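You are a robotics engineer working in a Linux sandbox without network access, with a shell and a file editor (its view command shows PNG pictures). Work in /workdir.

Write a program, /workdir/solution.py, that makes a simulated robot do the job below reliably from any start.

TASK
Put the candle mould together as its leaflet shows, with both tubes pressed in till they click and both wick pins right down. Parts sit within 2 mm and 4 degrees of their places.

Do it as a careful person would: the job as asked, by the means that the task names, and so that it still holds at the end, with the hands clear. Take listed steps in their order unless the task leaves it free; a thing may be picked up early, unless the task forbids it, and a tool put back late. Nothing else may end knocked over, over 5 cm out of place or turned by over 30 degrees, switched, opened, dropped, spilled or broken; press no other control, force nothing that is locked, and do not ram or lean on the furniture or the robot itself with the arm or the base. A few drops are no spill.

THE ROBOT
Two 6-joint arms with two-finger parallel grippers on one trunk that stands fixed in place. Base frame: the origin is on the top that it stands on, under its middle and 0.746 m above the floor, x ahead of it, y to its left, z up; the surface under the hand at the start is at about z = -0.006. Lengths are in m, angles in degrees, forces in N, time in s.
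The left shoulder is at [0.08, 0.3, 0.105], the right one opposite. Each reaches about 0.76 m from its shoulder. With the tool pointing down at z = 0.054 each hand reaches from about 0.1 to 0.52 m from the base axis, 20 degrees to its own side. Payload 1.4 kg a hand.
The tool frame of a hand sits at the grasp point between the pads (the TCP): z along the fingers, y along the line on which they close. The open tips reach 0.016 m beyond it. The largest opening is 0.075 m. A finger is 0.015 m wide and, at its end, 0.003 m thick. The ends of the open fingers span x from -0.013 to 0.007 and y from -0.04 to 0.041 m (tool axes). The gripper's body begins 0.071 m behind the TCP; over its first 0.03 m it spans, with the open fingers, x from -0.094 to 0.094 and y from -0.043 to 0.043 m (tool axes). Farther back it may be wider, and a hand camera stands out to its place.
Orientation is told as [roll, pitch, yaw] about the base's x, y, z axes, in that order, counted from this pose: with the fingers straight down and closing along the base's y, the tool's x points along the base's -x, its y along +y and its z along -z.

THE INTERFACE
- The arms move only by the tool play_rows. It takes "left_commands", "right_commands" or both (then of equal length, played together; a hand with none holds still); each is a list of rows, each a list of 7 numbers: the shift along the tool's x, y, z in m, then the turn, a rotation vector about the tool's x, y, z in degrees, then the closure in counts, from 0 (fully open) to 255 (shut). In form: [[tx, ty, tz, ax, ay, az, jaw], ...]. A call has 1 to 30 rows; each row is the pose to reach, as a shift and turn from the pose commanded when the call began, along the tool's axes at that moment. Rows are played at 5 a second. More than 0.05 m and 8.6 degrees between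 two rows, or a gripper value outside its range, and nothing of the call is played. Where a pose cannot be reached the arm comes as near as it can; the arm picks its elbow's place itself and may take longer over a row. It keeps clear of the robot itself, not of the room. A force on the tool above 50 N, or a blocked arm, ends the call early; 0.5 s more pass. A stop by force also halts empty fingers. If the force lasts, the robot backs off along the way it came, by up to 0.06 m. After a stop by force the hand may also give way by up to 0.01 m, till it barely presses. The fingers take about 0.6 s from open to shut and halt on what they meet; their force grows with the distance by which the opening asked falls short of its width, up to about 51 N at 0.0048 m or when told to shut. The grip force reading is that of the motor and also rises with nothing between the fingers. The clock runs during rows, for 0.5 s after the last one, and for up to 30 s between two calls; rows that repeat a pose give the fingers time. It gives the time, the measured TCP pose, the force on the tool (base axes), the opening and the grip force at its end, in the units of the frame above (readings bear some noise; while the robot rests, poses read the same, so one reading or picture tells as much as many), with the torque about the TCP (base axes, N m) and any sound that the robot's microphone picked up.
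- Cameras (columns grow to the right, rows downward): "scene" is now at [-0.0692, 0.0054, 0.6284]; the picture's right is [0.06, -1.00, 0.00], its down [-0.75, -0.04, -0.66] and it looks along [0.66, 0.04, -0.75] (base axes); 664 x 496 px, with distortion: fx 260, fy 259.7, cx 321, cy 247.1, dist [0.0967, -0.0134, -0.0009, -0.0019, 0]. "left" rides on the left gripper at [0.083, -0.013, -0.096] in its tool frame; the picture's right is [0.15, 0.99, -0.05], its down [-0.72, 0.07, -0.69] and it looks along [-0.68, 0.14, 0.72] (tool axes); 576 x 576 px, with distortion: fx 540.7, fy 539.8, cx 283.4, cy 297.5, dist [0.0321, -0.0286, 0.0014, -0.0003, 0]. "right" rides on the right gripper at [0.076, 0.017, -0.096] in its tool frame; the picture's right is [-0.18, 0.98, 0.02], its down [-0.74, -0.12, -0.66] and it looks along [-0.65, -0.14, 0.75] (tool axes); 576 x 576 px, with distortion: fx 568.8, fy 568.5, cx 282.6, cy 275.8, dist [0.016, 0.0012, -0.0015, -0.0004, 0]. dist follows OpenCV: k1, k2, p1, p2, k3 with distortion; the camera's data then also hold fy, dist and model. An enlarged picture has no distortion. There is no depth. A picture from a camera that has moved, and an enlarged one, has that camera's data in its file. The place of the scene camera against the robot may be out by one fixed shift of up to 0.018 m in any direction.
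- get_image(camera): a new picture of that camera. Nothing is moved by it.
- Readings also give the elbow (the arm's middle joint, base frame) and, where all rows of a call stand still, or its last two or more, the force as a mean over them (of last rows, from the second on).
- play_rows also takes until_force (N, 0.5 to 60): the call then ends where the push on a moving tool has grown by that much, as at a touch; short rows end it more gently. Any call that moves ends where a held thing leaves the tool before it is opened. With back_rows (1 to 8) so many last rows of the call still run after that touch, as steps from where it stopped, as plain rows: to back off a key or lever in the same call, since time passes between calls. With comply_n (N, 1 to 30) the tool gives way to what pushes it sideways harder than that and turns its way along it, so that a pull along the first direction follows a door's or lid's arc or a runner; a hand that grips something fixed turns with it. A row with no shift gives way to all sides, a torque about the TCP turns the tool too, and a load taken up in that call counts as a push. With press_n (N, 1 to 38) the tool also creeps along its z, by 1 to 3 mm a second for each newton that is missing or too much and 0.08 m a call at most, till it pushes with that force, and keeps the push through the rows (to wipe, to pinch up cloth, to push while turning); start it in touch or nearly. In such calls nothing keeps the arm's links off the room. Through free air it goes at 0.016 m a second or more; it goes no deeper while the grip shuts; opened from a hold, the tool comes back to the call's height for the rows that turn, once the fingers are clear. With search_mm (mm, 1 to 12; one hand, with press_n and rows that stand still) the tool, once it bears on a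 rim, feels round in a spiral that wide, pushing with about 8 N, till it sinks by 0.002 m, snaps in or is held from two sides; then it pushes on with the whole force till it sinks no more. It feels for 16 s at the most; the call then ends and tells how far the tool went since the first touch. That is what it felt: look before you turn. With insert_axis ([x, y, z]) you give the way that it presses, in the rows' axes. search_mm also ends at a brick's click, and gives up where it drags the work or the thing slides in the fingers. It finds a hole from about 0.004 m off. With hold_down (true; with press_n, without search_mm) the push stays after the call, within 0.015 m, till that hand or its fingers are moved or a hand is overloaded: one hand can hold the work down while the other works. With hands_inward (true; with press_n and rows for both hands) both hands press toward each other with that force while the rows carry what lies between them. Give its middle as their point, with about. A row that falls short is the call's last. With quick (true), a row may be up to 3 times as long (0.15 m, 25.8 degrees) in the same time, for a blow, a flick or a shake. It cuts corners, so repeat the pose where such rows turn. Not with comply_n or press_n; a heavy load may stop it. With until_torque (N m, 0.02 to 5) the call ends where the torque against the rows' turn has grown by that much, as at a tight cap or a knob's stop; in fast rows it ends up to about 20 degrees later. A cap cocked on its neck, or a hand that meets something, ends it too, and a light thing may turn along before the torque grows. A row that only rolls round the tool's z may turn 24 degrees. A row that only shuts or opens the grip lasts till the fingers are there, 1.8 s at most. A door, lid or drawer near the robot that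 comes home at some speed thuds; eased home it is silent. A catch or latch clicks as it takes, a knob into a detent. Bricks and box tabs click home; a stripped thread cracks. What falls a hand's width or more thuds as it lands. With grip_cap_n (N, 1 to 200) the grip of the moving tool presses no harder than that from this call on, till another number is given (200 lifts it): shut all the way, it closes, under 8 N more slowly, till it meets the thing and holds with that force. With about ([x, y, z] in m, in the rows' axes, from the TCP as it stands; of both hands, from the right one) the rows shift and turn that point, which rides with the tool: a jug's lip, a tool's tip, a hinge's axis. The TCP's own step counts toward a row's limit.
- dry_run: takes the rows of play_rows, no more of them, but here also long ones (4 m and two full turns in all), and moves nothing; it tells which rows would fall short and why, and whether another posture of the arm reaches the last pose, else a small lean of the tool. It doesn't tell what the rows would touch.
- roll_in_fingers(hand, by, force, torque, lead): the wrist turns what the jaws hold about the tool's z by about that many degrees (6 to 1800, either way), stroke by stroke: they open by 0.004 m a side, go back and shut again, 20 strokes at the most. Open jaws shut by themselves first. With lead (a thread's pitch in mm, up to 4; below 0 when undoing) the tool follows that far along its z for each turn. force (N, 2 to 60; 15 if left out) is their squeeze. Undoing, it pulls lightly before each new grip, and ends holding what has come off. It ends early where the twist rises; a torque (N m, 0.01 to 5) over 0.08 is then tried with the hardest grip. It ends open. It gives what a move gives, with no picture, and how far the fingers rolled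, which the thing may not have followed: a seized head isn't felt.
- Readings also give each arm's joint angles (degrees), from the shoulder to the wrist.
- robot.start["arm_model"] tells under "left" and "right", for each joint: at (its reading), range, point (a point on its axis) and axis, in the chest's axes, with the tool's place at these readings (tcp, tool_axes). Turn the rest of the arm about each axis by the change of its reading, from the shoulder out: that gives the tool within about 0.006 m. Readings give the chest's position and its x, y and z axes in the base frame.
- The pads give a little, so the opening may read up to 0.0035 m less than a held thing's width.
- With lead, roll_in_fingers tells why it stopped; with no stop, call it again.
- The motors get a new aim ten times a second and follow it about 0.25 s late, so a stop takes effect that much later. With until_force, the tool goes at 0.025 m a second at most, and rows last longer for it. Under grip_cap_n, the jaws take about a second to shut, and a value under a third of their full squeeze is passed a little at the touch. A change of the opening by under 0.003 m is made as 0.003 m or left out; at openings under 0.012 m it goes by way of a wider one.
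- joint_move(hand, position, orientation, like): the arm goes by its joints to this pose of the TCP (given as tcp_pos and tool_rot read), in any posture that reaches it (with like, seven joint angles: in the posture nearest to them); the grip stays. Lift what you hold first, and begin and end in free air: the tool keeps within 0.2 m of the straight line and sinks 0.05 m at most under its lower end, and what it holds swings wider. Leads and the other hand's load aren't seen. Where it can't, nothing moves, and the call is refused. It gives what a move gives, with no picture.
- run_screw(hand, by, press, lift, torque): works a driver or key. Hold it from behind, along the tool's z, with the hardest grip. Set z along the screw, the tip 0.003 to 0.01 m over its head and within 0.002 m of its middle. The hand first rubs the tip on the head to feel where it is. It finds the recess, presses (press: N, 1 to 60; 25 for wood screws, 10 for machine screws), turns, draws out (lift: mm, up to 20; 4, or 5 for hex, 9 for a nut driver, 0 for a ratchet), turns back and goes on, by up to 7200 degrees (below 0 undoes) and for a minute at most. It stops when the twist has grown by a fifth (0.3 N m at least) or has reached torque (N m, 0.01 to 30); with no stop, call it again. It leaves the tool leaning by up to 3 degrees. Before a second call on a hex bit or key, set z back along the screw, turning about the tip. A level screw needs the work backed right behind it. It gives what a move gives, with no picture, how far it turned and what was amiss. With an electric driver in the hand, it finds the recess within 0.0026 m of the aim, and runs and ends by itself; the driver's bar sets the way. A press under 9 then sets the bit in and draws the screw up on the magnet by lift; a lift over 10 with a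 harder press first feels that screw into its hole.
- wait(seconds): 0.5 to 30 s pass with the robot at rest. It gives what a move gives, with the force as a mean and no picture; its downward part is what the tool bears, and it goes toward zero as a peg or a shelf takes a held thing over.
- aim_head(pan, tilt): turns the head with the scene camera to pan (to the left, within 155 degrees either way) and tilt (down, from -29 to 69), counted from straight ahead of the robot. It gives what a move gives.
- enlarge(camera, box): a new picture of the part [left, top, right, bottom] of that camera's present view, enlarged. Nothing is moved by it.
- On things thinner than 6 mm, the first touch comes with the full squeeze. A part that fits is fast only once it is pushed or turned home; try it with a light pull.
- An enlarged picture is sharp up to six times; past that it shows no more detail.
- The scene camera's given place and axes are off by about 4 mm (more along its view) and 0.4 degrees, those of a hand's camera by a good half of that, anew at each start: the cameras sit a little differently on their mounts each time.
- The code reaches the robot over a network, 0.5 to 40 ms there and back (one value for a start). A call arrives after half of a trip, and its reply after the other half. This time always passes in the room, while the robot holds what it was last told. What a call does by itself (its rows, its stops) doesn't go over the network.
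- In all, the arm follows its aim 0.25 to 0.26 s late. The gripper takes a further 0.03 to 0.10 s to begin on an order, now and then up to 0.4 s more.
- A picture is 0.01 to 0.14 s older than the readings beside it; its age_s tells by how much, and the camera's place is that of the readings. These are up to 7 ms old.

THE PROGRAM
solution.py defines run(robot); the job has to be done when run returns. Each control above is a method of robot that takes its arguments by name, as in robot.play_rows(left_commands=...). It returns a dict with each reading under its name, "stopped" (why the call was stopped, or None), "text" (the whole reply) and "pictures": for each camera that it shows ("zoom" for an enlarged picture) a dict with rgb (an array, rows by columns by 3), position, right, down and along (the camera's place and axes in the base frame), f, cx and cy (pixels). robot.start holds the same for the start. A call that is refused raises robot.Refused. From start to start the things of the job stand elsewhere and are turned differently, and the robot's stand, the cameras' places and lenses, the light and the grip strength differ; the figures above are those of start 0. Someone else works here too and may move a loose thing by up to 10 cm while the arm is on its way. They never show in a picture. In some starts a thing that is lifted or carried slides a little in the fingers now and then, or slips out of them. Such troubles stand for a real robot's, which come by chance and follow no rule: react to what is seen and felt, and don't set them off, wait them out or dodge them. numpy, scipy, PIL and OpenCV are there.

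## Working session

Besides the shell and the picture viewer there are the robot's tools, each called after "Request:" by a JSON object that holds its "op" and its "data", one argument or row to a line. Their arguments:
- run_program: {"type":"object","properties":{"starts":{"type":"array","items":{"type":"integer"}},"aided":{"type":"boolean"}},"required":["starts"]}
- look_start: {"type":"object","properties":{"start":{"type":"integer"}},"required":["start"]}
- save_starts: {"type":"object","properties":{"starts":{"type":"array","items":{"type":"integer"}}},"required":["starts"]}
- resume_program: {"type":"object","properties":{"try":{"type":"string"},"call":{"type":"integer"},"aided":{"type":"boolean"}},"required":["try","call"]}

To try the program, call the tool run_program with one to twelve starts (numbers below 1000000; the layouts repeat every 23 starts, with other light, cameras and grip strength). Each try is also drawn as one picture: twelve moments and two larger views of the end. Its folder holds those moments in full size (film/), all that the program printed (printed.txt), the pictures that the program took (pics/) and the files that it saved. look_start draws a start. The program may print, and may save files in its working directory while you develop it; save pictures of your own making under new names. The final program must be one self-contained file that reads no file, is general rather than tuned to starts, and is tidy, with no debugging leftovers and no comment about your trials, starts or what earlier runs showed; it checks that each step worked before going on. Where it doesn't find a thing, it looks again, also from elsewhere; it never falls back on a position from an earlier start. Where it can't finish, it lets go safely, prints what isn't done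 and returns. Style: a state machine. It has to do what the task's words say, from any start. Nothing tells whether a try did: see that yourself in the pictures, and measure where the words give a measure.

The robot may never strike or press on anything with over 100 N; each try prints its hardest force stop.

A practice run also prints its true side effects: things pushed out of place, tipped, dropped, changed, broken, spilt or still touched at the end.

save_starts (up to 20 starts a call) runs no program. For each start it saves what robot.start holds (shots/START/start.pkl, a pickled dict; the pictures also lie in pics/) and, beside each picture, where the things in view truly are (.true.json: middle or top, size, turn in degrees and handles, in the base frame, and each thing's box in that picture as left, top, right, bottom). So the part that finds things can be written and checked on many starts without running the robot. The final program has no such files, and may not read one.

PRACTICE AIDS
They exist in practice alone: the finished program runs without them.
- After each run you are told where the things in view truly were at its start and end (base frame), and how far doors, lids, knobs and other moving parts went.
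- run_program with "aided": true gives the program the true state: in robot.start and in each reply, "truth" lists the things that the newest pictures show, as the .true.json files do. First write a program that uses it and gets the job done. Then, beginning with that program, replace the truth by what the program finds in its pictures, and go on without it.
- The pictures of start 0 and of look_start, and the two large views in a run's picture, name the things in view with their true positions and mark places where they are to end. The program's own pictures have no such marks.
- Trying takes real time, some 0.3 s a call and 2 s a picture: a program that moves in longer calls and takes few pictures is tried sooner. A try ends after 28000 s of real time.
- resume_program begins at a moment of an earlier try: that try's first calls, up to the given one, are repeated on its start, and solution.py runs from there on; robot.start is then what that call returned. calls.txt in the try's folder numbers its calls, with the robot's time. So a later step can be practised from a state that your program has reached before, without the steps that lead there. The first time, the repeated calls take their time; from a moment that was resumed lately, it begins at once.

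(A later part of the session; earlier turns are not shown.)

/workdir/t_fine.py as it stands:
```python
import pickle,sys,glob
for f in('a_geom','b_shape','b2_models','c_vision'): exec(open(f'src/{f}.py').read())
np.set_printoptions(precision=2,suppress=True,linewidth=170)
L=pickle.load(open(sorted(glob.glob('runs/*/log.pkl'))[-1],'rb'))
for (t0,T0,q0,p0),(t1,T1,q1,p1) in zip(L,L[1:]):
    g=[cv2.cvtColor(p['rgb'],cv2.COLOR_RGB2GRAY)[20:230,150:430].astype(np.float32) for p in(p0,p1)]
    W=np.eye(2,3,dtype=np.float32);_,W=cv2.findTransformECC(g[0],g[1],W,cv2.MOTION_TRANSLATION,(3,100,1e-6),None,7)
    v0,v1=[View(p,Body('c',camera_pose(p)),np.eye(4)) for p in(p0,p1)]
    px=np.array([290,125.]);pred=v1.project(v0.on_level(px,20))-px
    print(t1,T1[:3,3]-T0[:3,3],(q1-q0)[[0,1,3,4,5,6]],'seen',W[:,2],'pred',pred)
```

Request:
{"op": "run_program", "data": {
  "starts": [0]
}}

```text
start 0: the program ran to its end; ended at 48 s after 87 calls; force stops 0; side effects: none; picture: runs/010_start0/film.png
truly, at the start (base frame, m): candle mould foot middle [0.3, 0.073, 0.007], turned -85.0 degrees; copper pouring pan middle [0.413, 0.263, 0.005], turned -92.0 degrees; wooden wick bridge middle [0.364, -0.043, 0.003], turned 6.0 degrees; wick pin middle [0.387, 0.099, 0.056], turned -62.0 degrees; wick pin middle [0.409, 0.062, 0.056], turned -62.0 degrees; tin mould tube middle [0.295, 0.278, 0.032], turned -72.0 degrees; tin mould tube middle [0.196, 0.169, 0.032], turned -89.0 degrees; small wheel middle [0.397, -0.266, 0.034], turned -83.0 degrees; blue steel anchor middle [0.488, -0.253, 0.031], turned -83.0 degrees; peg board middle [0.378, -0.217, 0.01], turned -83.0 degrees; minute wheel middle [0.385, -0.166, 0.034], turned -83.0 degrees;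 great wheel middle [0.287, -0.228, 0.034], turned -83.0 degrees; clock back plate middle [0.384, -0.431, 0.058], turned -83.0 degrees; escape wheel middle [0.477, -0.157, 0.034], turned -83.0 degrees; candle mould leaflet middle [0.575, 0.206, 0.117], turned -79.0 degrees; wick pin block middle [0.399, 0.081, 0.013], turned 28.0 degrees
truly, at the end (base frame, m): candle mould foot middle [0.3, 0.073, 0.007], turned -85.0 degrees; copper pouring pan middle [0.413, 0.263, 0.005], turned -92.0 degrees; wooden wick bridge middle [0.364, -0.043, 0.003], turned 6.0 degrees; wick pin middle [0.387, 0.099, 0.056], turned -62.0 degrees; wick pin middle [0.409, 0.062, 0.056], turned -62.0 degrees; tin mould tube middle [0.295, 0.278, 0.032], turned -72.0 degrees; tin mould tube middle [0.196, 0.169, 0.032], turned -89.0 degrees; small wheel middle [0.397, -0.266, 0.034], turned -83.0 degrees; blue steel anchor middle [0.488, -0.253, 0.031], turned -83.0 degrees; peg board middle [0.378, -0.217, 0.01], turned -83.0 degrees; minute wheel middle [0.385, -0.166, 0.034], turned -83.0 degrees; great wheel middle [0.287, -0.228, 0.034], turned -83.0 degrees; clock back plate middle [0.384, -0.431, 0.058], turned -83.0 degrees; escape wheel middle [0.477, -0.157, 0.034], turned -83.0 degrees; wick pin block middle [0.399, 0.081, 0.013], turned 28.0 degrees; clockwork leaflet middle [0.664, -0.39, 0.117], turned -83.0 degrees
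```

```bash
cd /workdir && python3 t_fine.py
```

```text
zero [ 0.  -0.1  0. ] [0. 0. 0. 0. 0. 0.] seen [ 0.19 -0.  ] pred [0.26 0.05]
zero [0. 0. 0.] [0. 0. 0. 0. 0. 0.] seen [-0. -0.] pred [-0.  0.]
zero [0. 0. 0.] [0. 0. 0. 0. 0. 0.] seen [-0. -0.] pred [-0.  0.]
wait [0. 0. 0.] [0. 0. 0. 0. 0. 0.] seen [ 0.01 -0.  ] pred [ 0.01 -0.  ]
wait [0. 0. 0.] [0. 0. 0. 0. 0. 0.] seen [-0.   -0.01] pred [0. 0.]
tiny [0. 0. 0.] [0. 0. 0. 0. 0. 0.] seen [ 0.   -0.01] pred [0. 0.]
tiny [0. 0. 0.] [0. 0. 0. 0. 0. 0.] seen [ 0. -0.] pred [0. 0.]
tiny [0. 0. 0.] [0. 0. 0. 0. 0. 0.] seen [ 0. -0.] pred [0. 0.]
tiny [0. 0. 0.] [0. 0. 0. 0. 0. 0.] seen [-0.    0.01] pred [0. 0.]
tiny [0. 0. 0.] [0. 0. 0. 0. 0. 0.] seen [ 0.01 -0.  ] pred [0. 0.]
y.5 [0. 0. 0.] [0. 0. 0. 0. 0. 0.] seen [-0. -0.] pred [0. 0.]
y.5 [0.1 0.2 0.1] [ 0.   0.   0.   0.  -0.1 -0.1] seen [ 0.07 -0.01] pred [-0.41 -0.06]
y.5 [0.2 0.1 0. ] [0. 0. 0. 0. 0. 0.] seen [0.02 0.01] pred [-0.35 -0.01]
y.5 [ 0.2  0.4 -0.1] [-0.2  0.   0.   0.   0.  -0.1] seen [ 0.27 -0.08] pred [-0.85 -0.3 ]
y.5 [0. 0. 0.] [0. 0. 0. 0. 0. 0.] seen [-0. -0.] pred [ 0. -0.]
y.5 [-0.1  0.   0.1] [0.1 0.  0.  0.  0.  0. ] seen [-0.  0.] pred [ 0.07 -0.05]
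y.5 [0.3 0.3 0. ] [-0.1  0.   0.   0.   0.  -0.1] seen [ 0.21 -0.06] pred [-0.73 -0.06]
y.5 [ 0.2  0.2 -0.1] [-0.1  0.   0.   0.   0.  -0.1] seen [ 0.13 -0.04] pred [-0.51 -0.12]
y.5 [0.7 0.9 0.2] [-0.1  0.   0.   0.   0.  -0.2] seen [-1.24 -0.51] pred [-1.19 -0.18]
y.5 [0. 0. 0.] [0. 0. 0. 0. 0. 0.] seen [-0.  0.] pred [ 0.1  -0.04]
y.5 [0.7 0.6 0. ] [-0.2  0.   0.   0.   0.  -0.1] seen [-2.22 -0.19] pred [-2.17 -0.18]
y.5 [0.1 0.8 0.7] [-0.1 -0.2  0.   0.   0.  -0.1] seen [-0.96 -1.51] pred [-0.79 -1.63]
z-1 5rows [ 0.   0.8 -1.1] [-0.1 -0.1  0.3 -0.1  0.  -0.1] seen [-1.67  1.46] pred [-1.49  1.7 ]
z-1 5rows [-0.1 -0.2 -0.4] [ 0.   0.   0.1 -0.1  0.   0. ] seen [0.04 0.56] pred [0.32 0.54]
z-1 5rows [-0.4  0.5 -1.5] [ 0.  -0.2  0.5 -0.2  0.   0. ] seen [-0.28  3.3 ] pred [0.03 3.39]
z-1 5rows [ 0.  -0.2 -0.7] [ 0.   0.   0.2 -0.2  0.   0. ] seen [0.05 0.91] pred [0.03 0.99]
z-1 5rows [ 0.4 -0.2 -0.6] [ 0.   0.   0.2 -0.2  0.   0. ] seen [ 0.31 -0.65] pred [-0.37 -0.61]
z-1 5rows [-0.4  0.3 -1.6] [ 0.  -0.2  0.5 -0.3  0.   0. ] seen [-0.18  2.48] pred [0.34 2.29]
z-1 5rows [-0.2  0.3 -1. ] [ 0.  -0.2  0.4 -0.2  0.   0. ] seen [-0.24  1.43] pred [-0.64  1.52]
z-1 5rows [ 0.5 -0.3 -0.5] [ 0.   0.   0.1 -0.3  0.   0. ] seen [ 0.17 -0.42] pred [ 0.42 -0.19]
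z-1 5rows [-0.1 -0.2 -1.6] [ 0.   0.   0.4 -0.2  0.   0. ] seen [-0.    2.47] pred [0.27 2.25]
z-1 5rows [ 0.  -0.2 -1. ] [ 0.   0.   0.3 -0.2  0.   0. ] seen [0.   1.13] pred [-0.25  1.19]
z-1 5rows [ 0.1  0.2 -1.1] [ 0.1 -0.1  0.3 -0.2  0.   0. ] seen [0.02 1.02] pred [-0.03  1.13]
z-1 5rows [-0.6  0.6 -0.8] [-0.1 -0.3  0.4 -0.2  0.   0. ] seen [-0.25  1.27] pred [-0.31  1.54]
z-1 uf [ 0.5 -0.4 -0.5] [ 0.   0.   0.2 -0.3  0.   0. ] seen [ 0.06 -0.31] pred [-0.49 -0.38]
z-1 uf [ 0.  -0.1 -1.8] [ 0.   0.   0.5 -0.4  0.   0. ] seen [0.02 2.62] pred [0.59 2.85]
z-1 uf [ 0.1 -0.1 -1. ] [ 0.  -0.1  0.2 -0.2  0.   0. ] seen [0.09 0.83] pred [-0.06  0.55]
z-1 uf [ 0.1 -0.1 -1. ] [ 0.   0.   0.2 -0.2  0.   0. ] seen [0.07 1.13] pred [0.3  1.07]
z-1 uf [-0.3  0.6 -0.8] [ 0.  -0.2  0.4 -0.2  0.  -0.1] seen [-0.31  0.97] pred [-0.85  1.45]
z-1 uf [ 0.  -0.7 -1. ] [ 0.1  0.   0.3 -0.2  0.   0.1] seen [-0.03  0.11] pred [0.75 0.5 ]
z-1 uf [ 0.1  0.6 -0.7] [-0.1  0.   0.1 -0.1  0.   0. ] seen [-0.12  1.63] pred [-0.45  1.06]
z-1 uf [ 0.3 -0.3 -1.1] [ 0.  -0.1  0.4 -0.4  0.  -0.1] seen [0.27 0.24] pred [-0.25  0.55]
```

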